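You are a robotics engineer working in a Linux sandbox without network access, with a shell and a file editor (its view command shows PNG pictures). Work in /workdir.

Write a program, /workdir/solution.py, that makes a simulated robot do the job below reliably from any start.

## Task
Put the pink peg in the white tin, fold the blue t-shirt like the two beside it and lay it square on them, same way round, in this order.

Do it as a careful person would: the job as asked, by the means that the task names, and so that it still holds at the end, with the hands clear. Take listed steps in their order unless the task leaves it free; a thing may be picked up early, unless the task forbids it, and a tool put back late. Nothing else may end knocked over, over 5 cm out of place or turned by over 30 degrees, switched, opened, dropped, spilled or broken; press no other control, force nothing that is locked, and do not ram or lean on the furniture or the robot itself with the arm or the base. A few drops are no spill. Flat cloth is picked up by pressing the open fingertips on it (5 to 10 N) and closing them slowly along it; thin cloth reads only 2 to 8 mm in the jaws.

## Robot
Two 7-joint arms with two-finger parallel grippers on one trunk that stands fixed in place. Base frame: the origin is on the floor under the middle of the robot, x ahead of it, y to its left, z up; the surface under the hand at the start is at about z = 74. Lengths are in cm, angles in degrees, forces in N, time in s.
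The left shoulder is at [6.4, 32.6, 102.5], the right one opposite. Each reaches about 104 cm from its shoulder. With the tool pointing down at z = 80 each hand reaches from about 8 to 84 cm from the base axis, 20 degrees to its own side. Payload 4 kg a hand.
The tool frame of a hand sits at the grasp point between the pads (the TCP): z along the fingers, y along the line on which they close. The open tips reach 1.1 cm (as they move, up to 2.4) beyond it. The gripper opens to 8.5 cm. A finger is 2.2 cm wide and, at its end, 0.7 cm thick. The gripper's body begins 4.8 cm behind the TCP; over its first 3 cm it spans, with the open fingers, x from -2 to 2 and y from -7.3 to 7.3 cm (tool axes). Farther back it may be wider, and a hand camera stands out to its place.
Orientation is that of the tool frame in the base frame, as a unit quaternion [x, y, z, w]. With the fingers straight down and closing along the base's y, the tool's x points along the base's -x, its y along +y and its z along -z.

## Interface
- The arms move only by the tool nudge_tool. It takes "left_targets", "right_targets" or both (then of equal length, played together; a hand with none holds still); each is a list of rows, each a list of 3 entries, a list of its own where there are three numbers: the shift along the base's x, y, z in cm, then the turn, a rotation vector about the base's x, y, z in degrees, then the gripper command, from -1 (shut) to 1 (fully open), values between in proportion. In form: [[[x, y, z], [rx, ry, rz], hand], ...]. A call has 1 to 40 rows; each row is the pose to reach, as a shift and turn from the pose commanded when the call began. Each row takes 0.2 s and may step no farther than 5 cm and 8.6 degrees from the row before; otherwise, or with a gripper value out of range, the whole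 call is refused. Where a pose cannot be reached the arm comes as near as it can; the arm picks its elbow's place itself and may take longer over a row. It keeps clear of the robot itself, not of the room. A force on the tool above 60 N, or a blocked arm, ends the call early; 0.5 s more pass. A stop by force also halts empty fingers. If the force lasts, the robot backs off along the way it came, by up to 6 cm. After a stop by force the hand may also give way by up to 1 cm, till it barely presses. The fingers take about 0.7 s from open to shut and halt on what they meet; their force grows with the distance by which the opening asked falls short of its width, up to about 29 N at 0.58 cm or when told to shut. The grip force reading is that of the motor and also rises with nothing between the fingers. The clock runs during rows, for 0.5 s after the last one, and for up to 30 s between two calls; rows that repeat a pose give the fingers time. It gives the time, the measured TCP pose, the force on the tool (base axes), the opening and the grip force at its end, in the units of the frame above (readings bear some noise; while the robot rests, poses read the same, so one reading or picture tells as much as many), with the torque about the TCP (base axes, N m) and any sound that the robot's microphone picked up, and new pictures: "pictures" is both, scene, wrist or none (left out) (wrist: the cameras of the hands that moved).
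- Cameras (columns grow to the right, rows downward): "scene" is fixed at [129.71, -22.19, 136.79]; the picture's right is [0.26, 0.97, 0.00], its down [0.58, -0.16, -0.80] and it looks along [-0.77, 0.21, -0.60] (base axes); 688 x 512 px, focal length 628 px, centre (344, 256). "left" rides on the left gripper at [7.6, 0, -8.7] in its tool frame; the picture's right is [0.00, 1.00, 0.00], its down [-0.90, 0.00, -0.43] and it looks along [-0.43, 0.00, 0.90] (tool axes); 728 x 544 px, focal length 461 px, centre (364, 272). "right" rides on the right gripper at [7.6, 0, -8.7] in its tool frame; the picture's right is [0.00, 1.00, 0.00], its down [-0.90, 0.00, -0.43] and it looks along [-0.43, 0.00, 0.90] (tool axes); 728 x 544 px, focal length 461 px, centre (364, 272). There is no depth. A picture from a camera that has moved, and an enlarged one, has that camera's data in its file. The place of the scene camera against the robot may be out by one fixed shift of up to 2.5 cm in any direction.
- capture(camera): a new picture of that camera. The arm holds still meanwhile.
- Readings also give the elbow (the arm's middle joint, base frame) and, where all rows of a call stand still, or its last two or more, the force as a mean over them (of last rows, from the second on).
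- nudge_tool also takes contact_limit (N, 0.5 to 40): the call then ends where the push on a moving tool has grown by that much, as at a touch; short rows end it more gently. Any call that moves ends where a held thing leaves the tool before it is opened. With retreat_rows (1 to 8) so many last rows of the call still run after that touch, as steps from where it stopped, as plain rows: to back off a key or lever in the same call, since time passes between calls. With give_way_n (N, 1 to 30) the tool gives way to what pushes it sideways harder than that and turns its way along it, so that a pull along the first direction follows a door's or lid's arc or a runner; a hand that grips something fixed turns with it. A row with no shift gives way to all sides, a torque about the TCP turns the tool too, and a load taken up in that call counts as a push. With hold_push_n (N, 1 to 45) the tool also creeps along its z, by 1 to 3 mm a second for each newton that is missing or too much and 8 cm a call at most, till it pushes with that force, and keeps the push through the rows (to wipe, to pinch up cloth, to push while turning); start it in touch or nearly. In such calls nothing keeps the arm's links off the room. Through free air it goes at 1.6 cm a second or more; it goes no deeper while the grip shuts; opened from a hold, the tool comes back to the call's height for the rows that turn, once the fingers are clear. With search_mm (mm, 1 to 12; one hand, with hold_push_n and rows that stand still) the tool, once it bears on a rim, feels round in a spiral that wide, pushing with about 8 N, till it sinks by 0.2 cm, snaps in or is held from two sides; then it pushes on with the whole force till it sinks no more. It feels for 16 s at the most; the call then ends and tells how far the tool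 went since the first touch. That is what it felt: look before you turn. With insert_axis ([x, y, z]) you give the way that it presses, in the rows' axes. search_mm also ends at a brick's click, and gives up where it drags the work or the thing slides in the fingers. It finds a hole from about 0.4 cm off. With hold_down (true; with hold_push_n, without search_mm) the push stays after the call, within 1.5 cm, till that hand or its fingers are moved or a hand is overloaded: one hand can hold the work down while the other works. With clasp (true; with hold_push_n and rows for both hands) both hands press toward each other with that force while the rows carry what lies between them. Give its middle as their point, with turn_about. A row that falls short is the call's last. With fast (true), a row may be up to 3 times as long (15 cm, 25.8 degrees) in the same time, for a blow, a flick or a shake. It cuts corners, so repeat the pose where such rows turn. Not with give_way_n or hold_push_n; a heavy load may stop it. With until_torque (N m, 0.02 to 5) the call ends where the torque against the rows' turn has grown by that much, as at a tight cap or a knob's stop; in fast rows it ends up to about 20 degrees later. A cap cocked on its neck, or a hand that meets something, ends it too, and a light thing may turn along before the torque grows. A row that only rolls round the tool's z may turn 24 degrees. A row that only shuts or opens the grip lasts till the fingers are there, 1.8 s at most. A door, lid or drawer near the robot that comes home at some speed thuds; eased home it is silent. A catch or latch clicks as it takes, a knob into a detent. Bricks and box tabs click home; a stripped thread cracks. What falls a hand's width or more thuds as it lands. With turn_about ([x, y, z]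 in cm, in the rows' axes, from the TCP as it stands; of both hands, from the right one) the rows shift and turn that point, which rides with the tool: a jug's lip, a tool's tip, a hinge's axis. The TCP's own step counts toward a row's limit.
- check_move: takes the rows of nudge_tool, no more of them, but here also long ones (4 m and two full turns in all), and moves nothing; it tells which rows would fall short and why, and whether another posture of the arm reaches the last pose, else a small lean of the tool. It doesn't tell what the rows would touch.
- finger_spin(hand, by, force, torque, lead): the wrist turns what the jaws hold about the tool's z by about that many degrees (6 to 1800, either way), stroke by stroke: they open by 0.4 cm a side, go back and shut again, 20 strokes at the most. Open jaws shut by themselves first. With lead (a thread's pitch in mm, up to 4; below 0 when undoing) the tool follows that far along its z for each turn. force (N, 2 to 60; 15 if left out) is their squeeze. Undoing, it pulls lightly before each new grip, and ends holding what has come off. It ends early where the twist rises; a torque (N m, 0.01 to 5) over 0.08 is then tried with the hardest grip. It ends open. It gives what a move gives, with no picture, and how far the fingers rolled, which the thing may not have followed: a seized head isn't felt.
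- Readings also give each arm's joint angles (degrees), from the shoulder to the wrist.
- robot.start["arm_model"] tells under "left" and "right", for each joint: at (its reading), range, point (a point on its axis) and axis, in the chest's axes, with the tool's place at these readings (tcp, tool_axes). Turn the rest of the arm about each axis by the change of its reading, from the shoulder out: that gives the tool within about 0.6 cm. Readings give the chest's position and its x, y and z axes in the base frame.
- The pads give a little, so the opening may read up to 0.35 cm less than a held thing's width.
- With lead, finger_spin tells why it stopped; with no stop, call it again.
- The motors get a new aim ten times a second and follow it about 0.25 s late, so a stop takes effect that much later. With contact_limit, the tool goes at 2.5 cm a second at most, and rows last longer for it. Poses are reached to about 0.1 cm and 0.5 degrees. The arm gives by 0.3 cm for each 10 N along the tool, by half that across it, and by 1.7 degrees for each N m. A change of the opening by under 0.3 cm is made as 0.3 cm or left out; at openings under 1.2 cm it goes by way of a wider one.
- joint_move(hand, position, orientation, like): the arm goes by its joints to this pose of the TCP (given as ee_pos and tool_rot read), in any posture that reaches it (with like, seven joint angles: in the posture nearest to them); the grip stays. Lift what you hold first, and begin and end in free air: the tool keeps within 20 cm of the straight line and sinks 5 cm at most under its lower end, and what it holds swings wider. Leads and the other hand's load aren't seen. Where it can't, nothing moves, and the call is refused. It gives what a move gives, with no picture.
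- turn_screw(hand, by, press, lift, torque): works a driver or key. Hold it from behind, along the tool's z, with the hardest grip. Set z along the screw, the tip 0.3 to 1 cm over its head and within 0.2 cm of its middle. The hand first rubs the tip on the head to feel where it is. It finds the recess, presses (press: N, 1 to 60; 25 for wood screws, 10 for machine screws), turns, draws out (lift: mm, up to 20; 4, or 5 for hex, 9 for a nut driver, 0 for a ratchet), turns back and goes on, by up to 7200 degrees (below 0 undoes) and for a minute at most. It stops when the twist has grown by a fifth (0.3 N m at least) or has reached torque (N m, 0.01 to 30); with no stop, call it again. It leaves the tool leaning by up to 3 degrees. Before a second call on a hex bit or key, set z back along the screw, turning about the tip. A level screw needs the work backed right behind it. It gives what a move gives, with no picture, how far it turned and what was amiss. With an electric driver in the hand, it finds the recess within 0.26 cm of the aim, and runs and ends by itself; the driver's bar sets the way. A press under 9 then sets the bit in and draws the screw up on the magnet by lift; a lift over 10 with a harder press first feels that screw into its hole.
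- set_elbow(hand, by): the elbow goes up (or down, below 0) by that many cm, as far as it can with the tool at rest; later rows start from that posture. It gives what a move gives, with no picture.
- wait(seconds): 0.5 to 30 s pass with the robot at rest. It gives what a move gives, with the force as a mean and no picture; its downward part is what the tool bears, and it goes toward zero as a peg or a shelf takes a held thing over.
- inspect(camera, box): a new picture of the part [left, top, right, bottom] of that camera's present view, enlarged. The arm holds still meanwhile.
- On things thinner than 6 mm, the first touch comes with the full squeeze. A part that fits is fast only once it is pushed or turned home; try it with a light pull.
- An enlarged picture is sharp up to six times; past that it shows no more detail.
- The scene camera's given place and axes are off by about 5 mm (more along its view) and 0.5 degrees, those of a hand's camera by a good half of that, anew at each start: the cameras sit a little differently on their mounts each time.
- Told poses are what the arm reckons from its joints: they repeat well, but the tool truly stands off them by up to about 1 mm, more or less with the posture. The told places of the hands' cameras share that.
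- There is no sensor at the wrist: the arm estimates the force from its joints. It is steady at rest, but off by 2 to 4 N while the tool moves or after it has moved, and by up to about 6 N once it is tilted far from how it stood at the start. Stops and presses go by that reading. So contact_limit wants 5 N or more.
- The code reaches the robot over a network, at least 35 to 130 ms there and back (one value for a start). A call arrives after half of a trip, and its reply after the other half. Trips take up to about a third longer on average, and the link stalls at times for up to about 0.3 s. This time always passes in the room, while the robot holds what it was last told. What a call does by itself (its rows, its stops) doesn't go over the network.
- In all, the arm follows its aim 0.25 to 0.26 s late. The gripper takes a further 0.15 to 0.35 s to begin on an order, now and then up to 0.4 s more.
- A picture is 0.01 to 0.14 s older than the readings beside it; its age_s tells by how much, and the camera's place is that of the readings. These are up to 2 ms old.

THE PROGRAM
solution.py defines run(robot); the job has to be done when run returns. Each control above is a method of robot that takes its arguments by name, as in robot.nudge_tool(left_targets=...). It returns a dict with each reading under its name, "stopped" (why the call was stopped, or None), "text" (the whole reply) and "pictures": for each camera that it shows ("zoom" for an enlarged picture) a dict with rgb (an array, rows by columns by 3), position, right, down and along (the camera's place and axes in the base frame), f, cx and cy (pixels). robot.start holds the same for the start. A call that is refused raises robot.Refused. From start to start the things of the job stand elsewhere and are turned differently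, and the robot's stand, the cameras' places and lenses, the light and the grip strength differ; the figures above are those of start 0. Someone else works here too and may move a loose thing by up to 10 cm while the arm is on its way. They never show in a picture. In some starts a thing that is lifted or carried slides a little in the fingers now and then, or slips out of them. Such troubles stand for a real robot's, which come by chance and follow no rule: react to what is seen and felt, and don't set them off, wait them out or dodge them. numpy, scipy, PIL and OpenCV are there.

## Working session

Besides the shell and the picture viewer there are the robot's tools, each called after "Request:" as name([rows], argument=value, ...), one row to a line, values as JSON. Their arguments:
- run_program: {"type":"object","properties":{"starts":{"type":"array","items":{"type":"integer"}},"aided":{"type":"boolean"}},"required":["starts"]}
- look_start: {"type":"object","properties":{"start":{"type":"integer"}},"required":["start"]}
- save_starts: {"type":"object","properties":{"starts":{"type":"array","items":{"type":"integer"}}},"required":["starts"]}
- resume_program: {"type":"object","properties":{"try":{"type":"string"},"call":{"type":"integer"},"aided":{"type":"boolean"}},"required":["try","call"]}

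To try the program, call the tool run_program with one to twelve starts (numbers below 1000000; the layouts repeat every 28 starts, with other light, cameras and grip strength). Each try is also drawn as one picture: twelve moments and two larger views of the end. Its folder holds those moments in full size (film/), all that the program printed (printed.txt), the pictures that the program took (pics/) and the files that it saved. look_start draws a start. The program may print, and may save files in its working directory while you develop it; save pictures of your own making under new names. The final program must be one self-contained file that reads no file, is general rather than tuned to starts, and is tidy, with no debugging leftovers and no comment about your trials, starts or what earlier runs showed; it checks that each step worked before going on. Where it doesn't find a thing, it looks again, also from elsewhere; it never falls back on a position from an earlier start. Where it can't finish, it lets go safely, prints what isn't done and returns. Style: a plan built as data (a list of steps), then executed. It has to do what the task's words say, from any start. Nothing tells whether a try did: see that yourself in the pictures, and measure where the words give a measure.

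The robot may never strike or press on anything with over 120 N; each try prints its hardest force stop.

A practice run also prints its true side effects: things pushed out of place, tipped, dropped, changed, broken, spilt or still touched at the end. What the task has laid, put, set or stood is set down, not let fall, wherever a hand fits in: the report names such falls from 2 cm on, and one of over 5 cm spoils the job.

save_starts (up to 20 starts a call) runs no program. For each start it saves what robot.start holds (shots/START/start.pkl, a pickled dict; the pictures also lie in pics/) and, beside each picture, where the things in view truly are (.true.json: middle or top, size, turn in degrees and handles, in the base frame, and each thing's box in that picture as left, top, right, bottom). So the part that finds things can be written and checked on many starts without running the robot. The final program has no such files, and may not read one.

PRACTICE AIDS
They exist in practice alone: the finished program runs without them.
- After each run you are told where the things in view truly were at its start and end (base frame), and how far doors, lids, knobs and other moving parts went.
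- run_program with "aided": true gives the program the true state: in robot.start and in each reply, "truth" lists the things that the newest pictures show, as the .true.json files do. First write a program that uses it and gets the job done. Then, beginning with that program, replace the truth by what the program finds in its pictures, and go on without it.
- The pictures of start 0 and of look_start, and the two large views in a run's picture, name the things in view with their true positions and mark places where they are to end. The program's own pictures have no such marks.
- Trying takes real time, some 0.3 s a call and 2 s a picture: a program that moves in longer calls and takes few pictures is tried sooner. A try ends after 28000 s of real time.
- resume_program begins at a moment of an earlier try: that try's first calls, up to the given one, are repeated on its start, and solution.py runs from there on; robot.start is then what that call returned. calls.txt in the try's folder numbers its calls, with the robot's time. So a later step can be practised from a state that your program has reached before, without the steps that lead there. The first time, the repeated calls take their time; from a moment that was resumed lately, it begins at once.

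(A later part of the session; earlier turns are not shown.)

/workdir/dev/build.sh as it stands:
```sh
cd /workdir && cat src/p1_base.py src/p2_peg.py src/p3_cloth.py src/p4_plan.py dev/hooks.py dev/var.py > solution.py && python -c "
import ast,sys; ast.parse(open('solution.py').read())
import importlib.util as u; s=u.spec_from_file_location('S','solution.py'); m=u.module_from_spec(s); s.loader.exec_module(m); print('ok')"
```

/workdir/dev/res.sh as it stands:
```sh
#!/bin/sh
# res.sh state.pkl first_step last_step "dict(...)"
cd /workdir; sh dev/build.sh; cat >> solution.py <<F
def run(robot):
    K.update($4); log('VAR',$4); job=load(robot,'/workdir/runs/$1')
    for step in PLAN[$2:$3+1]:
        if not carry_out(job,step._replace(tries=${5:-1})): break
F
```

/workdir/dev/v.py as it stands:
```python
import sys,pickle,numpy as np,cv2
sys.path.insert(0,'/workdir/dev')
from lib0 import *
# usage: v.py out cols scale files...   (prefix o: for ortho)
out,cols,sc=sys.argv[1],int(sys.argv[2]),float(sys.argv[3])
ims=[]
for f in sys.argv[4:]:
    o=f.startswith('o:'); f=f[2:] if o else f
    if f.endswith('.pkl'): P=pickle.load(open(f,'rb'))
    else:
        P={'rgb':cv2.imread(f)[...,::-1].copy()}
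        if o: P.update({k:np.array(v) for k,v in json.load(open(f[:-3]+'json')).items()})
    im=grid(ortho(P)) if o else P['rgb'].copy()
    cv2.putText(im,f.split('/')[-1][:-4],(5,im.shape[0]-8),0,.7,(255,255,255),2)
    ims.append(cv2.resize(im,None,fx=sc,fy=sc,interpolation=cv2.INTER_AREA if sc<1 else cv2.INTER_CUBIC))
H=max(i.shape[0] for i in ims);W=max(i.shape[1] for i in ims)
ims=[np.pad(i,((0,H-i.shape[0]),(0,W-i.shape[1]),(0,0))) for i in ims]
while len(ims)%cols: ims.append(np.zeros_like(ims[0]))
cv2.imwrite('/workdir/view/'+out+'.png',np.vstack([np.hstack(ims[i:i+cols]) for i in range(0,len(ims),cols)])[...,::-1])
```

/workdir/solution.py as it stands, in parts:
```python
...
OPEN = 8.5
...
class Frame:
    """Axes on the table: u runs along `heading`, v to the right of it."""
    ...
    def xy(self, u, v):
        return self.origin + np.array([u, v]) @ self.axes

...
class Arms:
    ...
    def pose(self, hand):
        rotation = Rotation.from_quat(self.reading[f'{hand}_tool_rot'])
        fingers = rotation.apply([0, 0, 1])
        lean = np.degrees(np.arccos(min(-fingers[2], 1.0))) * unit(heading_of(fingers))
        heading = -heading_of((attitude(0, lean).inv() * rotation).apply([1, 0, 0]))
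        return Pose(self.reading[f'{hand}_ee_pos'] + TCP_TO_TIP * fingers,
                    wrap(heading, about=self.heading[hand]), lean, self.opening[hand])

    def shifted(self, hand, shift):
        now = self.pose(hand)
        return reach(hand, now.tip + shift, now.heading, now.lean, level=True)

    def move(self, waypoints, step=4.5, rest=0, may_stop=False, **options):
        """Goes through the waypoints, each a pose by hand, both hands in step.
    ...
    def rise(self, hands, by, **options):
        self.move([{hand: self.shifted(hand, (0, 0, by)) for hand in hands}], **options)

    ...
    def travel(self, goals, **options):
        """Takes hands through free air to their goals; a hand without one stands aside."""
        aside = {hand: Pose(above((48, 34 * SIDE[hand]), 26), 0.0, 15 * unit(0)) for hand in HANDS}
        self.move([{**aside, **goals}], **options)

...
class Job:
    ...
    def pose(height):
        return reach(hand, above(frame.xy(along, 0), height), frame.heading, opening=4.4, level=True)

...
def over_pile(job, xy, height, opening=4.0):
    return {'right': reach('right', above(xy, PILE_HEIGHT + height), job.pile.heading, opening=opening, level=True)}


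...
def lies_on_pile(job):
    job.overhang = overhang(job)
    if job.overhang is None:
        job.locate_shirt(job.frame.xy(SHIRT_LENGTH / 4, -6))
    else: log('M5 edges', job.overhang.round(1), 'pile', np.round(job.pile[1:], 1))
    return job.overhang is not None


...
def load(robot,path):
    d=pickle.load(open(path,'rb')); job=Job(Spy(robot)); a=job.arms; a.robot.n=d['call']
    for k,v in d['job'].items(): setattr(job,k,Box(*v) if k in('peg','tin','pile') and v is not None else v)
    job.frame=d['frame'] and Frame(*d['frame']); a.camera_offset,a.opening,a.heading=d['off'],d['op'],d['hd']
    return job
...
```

View /workdir/view/a.png

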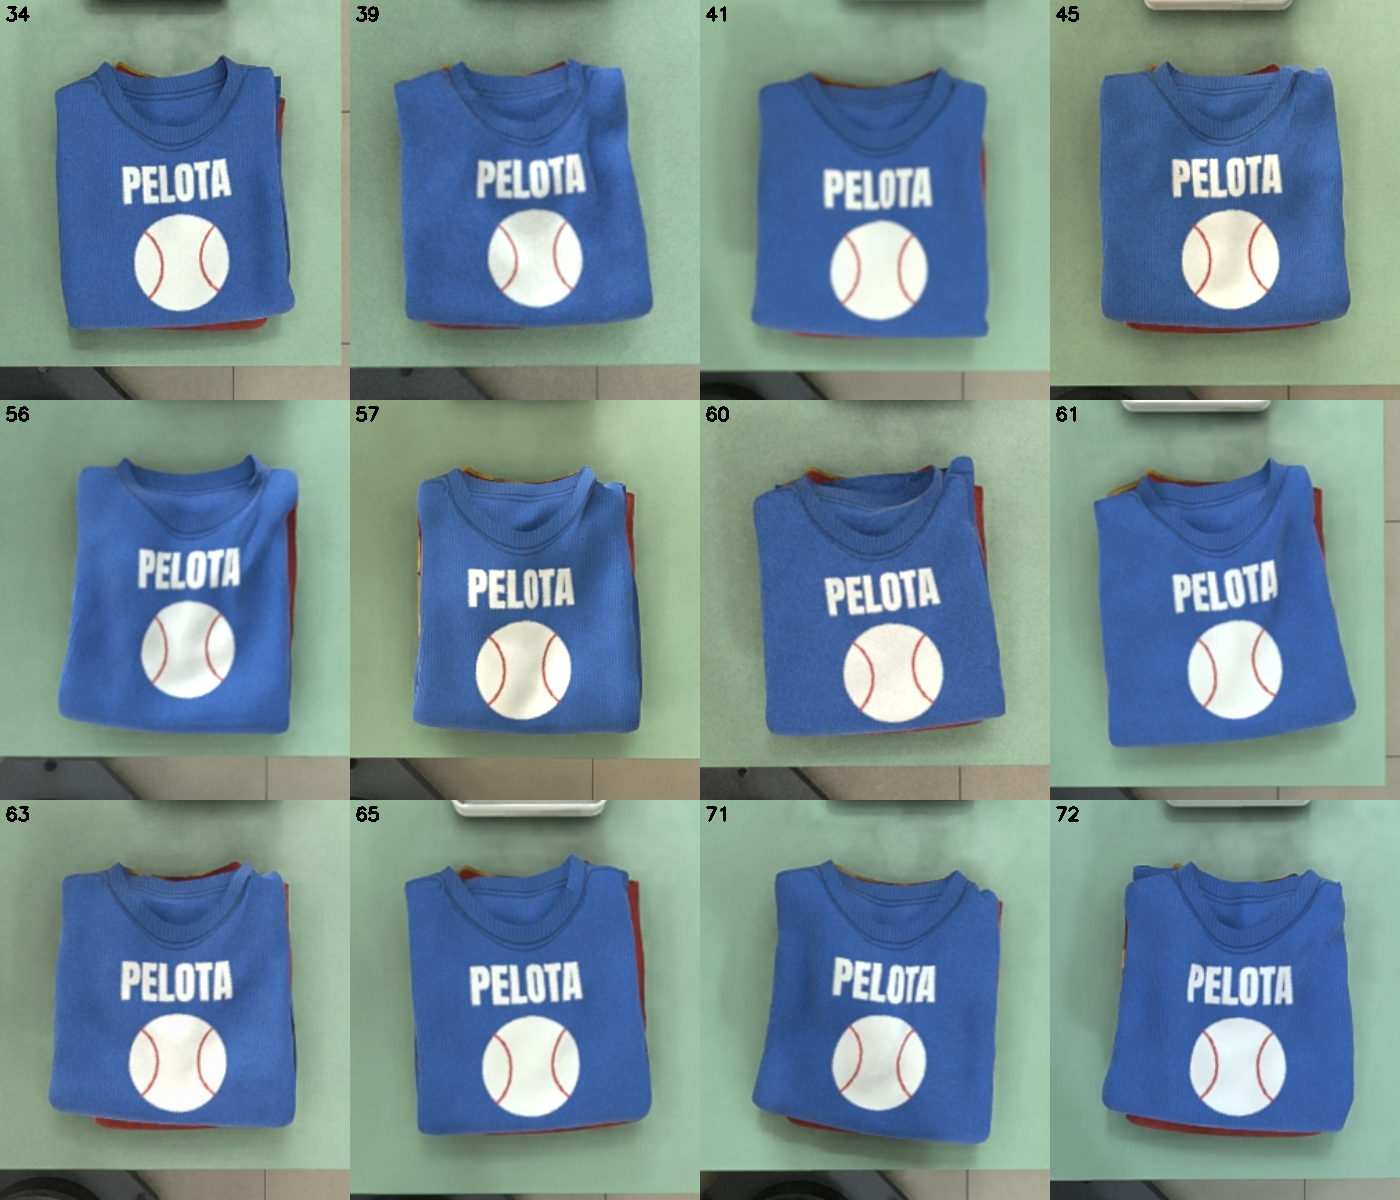

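```bash
cd /workdir && grep STATE runs/021_start63/log.txt && sh dev/res.sh 021_start63/state_k4.pkl 7 7 "dict(off=0.5)"
```

```text
STATE q0 call 8
STATE q1 call 40
STATE q2 call 61
STATE k1 call 82
STATE k2 call 97
STATE k3 call 112
STATE k4 call 137
STATE k5 call 137
ok
```

Request:
resume_program(try="021_start63", call=137, aided=true)

```text
start 63: the program ran to its end; ended at 290 s after 4 calls; force stops 0; side effects: none; picture: runs/022_start63/film.png
truly, at the start (base frame, cm): pink peg middle [51.5, 37.2, 74.7], turned 138.0 degrees; pelota tin top [72.2, -29.5, 74.4], turned -90.0 degrees; blue t-shirt middle [56.6, 11.2, 75.0], its own corners (two of the hem, then the upper outer ends) [[48.8, 23.7, 74.2], [39.8, 2.9, 74.2], [64.0, -11.0, 74.3], [55.7, 29.4, 74.1]], the middle of its top edge [73.0, 13.9, 74.2], 58% lying open; folded red t-shirt middle [50.4, -27.6, 77.1], turned -87.0 degrees; folded yellow t-shirt middle [51.4, -27.0, 75.0], turned -90.0 degrees; wing nut middle [43.5, 51.3, 75.2], turned -90.0 degrees; wing nut middle [49.0, 51.3, 75.2], turned -90.0 degrees; wing nut middle [54.5, 51.3, 75.2], turned -90.0 degrees; buffer middle [37.9, 51.7, 74.6], turned -90.0 degrees; buffer middle [32.7, 51.7, 74.6], turned -90.0 degrees; buffer middle [27.5, 51.7, 74.6], turned -90.0 degrees; white tin middle [72.2, -29.5, 75.5], turned -90.0 degrees
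truly, at the end (base frame, cm): pink peg middle [71.9, -29.4, 75.1], turned -90.0 degrees; pelota tin top [72.2, -29.5, 74.4], turned -90.0 degrees; blue t-shirt middle [49.7, -26.8, 79.3], its own corners (two of the hem, then the upper outer ends) [[59.2, -23.3, 78.3], [57.5, -28.4, 79.3], [50.4, -21.6, 80.0], [51.3, -30.3, 79.1]], the middle of its top edge [59.6, -27.3, 78.8], 26% lying open; wing nut middle [49.0, 51.3, 75.2], turned -90.0 degrees; wing nut middle [43.5, 51.3, 75.2], turned -90.0 degrees; wing nut middle [54.5, 51.3, 75.2], turned -90.0 degrees; buffer middle [37.9, 51.7, 74.6], turned -90.0 degrees; buffer middle [32.7, 51.7, 74.6], turned -90.0 degrees; buffer middle [27.5, 51.7, 74.6], turned -90.0 degrees; drum head middle [52.5, 65.0, 75.1], turned -90.0 degrees; folded red t-shirt middle [50.4, -27.6, 77.1], turned -87.0 degrees; bearing ring middle [32.5, 64.0, 75.0], turned -90.0 degrees; folded yellow t-shirt middle [51.4, -27.0, 75.0], turned -90.0 degrees
```

```bash
cd /workdir && cut -c1-260 runs/022_start63/log.txt
```

```text
VAR {'off': 0.5}
== c5 square_up
138 mv t=282.1 |l [47.3,33.9,102.2] Fz=-1.4 w=4.56 j=[-47,11,-53,106,12,52,-10] |r [50.2,-26.5,90.4] Fz=0.8 w=8.52 j=[-21,35,-46,98,29,59,-32]  
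139 mv t=287.2 |l [47.3,33.9,102.2] Fz=0.2 w=4.56 j=[-47,11,-53,106,12,52,-10] |r [50.1,-27.5,90.6] Fz=0.8 w=8.52 j=[-23,35,-46,98,28,60,-31]  
== k5 lies_square
140 mv t=289.6 |l [47.5,34.0,102.2] Fz=-1.0 w=4.56 j=[-47,11,-52,105,12,53,-10] |r [47.0,-27.5,118.8] Fz=0.4 w=8.52 j=[-48,-5,-51,89,-2,69,-4]  
141 shot 141_k5_right.pkl
   truth {'centre': [49.7, -26.8, 79.3], 'corners': [[40.5, -36.1, 79.7], [60.1, -34.9, 80.0], [59.6, -17.9, 79.8], [41.8, -16.8, 79.5]], 'top_z': 81.3, 'own_corners': [[59.2, -23.3, 78.3], [57.5, -28.4, 79.3], [50.4, -21.6, 80.0], [51.3, -30.3, 79.1]], 'lies_
M5 edges [-0.3 -0.2  2.1 -0.1] pile [ 2.1 21.6 17.7]
STATE k5 call 141
```

```bash
cd /workdir && sh dev/res.sh 021_start63/state_k4.pkl 7 7 "dict(off=0.5)" && cat >> solution.py <<'E'
def run(robot):
    job=load(robot,'/workdir/runs/021_start63/state_k4.pkl'); TAG[0]='k5'
    pile = Frame(job.pile.centre, job.pile.heading)
    for off in ((0,-1.2),(2.0,0),(-2.5,0)):
        job.arms.travel(over_pile(job, pile.xy(*off), 10, OPEN))
        job.arms.move([over_pile(job, pile.xy(*off), 0.5, OPEN)], step=2)
        job.arms.move([{'right': job.arms.pose('right')}], rest=2, hold_push_n=8)
        job.arms.move([{'right': job.arms.shifted('right', np.r_[pile.origin-pile.xy(*off),0])}], step=.5, rest=1, hold_push_n=8)
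        job.arms.rise(['right'], 8)
        lies_on_pile(job)
E
```

```text
ok
```

Request:
resume_program(try="021_start63", call=137, aided=true)

```text
start 63: the program ran to its end; ended at 310 s after 21 calls; force stops 0; side effects: none; picture: runs/023_start63/film.png
truly, at the start (base frame, cm): pink peg middle [51.5, 37.2, 74.7], turned 138.0 degrees; pelota tin top [72.2, -29.5, 74.4], turned -90.0 degrees; blue t-shirt middle [56.6, 11.2, 75.0], its own corners (two of the hem, then the upper outer ends) [[48.8, 23.7, 74.2], [39.8, 2.9, 74.2], [64.0, -11.0, 74.3], [55.7, 29.4, 74.1]], the middle of its top edge [73.0, 13.9, 74.2], 58% lying open; folded red t-shirt middle [50.4, -27.6, 77.1], turned -87.0 degrees; folded yellow t-shirt middle [51.4, -27.0, 75.0], turned -90.0 degrees; wing nut middle [43.5, 51.3, 75.2], turned -90.0 degrees; wing nut middle [49.0, 51.3, 75.2], turned -90.0 degrees; wing nut middle [54.5, 51.3, 75.2], turned -90.0 degrees; buffer middle [37.9, 51.7, 74.6], turned -90.0 degrees; buffer middle [32.7, 51.7, 74.6], turned -90.0 degrees; buffer middle [27.5, 51.7, 74.6], turned -90.0 degrees; white tin middle [72.2, -29.5, 75.5], turned -90.0 degrees
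truly, at the end (base frame, cm): pink peg middle [71.9, -29.4, 75.1], turned -90.0 degrees; pelota tin top [72.2, -29.5, 74.4], turned -90.0 degrees; blue t-shirt middle [50.3, -26.9, 79.4], its own corners (two of the hem, then the upper outer ends) [[59.7, -23.1, 78.4], [58.3, -28.4, 79.3], [50.8, -21.6, 79.7], [51.8, -30.5, 79.1]], the middle of its top edge [60.2, -27.3, 79.0], 26% lying open; wing nut middle [49.0, 51.3, 75.2], turned -90.0 degrees; wing nut middle [43.5, 51.3, 75.2], turned -90.0 degrees; wing nut middle [54.5, 51.3, 75.2], turned -90.0 degrees; buffer middle [37.9, 51.7, 74.6], turned -90.0 degrees; buffer middle [32.7, 51.7, 74.6], turned -90.0 degrees; buffer middle [27.5, 51.7, 74.6], turned -90.0 degrees; drum head middle [52.5, 65.0, 75.1], turned -90.0 degrees; folded red t-shirt middle [50.4, -27.6, 77.1], turned -87.0 degrees; bearing ring middle [32.5, 64.0, 75.0], turned -90.0 degrees; folded yellow t-shirt middle [51.4, -27.0, 75.0], turned -90.0 degrees
```

```bash
cd /workdir && sed 's/|l[^|]*//' runs/023_start63/log.txt | cut -c1-200; python dev/v.py out 3 .7 runs/023_start63/[01]*.pkl
```

```text
138 mv t=282.1 |r [50.1,-26.4,90.5] Fz=0.7 w=8.52 j=[-21,35,-46,98,29,59,-32]  
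139 mv t=283.6 |r [50.0,-26.3,81.0] Fz=2.1 w=8.52 j=[-17,43,-40,104,37,46,-40]  
140 mv t=284.8 |r [50.1,-26.4,80.6] Fz=1.7 w=8.52 j=[-17,44,-39,104,37,46,-39]  
141 mv t=286.2 |r [50.2,-27.4,80.2] Fz=6.9 w=8.57 j=[-18,44,-39,104,38,45,-38]  
142 mv t=287.2 |r [50.1,-27.6,87.9] Fz=0.9 w=8.52 j=[-22,37,-44,100,30,56,-32]  
143 mv t=289.6 |r [47.1,-27.5,119.0] Fz=0.0 w=8.52 j=[-51,-6,-54,88,-3,69,-4]  
144 shot 144_k5_right.pkl
   truth {'centre': [49.8, -26.9, 79.3], 'corners': [[40.5, -36.2, 79.7], [60.2, -35.0, 80.0], [59.6, -18.0, 79.7], [41.8, -16.8, 78.6]], 'top_z': 81.3, 'own_corners': [[59.2, -23.3, 78.3], [57.5, -28
M5 edges [-0.2 -0.2  2.1  0. ] pile [ 2.1 21.6 17.7]
145 mv t=291.8 |r [52.1,-27.5,90.4] Fz=-0.1 w=8.52 j=[-22,38,-47,94,30,62,-31]  
146 mv t=293.5 |r [52.1,-27.5,81.0] Fz=0.8 w=8.52 j=[-19,45,-41,100,38,49,-37]  
147 mv t=294.7 |r [52.1,-27.5,80.4] Fz=2.6 w=8.52 j=[-18,46,-40,100,38,48,-38]  
148 mv t=296.3 |r [50.4,-27.6,80.2] Fz=5.6 w=8.52 j=[-19,44,-40,104,39,45,-39]  
149 mv t=297.3 |r [50.1,-27.6,87.8] Fz=-0.1 w=8.52 j=[-22,37,-45,100,31,55,-33]  
150 mv t=299.6 |r [47.0,-27.6,118.9] Fz=0.4 w=8.52 j=[-53,-6,-55,88,-3,70,-3]  
151 shot 151_k5_right.pkl
   truth {'centre': [49.1, -26.9, 79.3], 'corners': [[39.7, -36.2, 79.5], [59.6, -35.3, 78.4], [58.5, -18.1, 80.1], [41.1, -16.8, 79.3]], 'top_z': 81.4, 'own_corners': [[59.1, -23.4, 78.6], [57.4, -28
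M5 edges [ 0.5 -0.7  2.1  0. ] pile [ 2.1 21.6 17.7]
152 mv t=301.7 |r [47.6,-27.6,90.5] Fz=0.4 w=8.52 j=[-26,34,-50,103,30,58,-33]  
153 mv t=303.5 |r [47.6,-27.6,81.0] Fz=1.5 w=8.52 j=[-20,42,-41,109,38,44,-40]  
154 mv t=304.7 |r [47.6,-27.7,80.4] Fz=3.3 w=8.52 j=[-20,42,-40,109,39,43,-41]  
155 mv t=306.7 |r [50.0,-27.6,80.1] Fz=7.7 w=8.57 j=[-19,45,-40,104,39,46,-39]  
156 mv t=307.7 |r [50.1,-27.6,87.9] Fz=0.6 w=8.52 j=[-22,37,-45,100,31,56,-33]  
157 mv t=310.1 |r [47.0,-27.5,118.9] Fz=1.1 w=8.52 j=[-51,-6,-54,89,-3,69,-3]  
158 shot 158_k5_right.pkl
   truth {'centre': [50.3, -26.9, 79.4], 'corners': [[42.2, -16.8, 78.8], [41.1, -36.4, 78.9], [60.6, -35.2, 80.4], [59.8, -17.9, 80.2]], 'top_z': 81.4, 'own_corners': [[59.7, -23.1, 78.4], [58.3, -28
M5 edges [-0.6  0.5  2.1 -0. ] pile [ 2.1 21.6 17.7]
```

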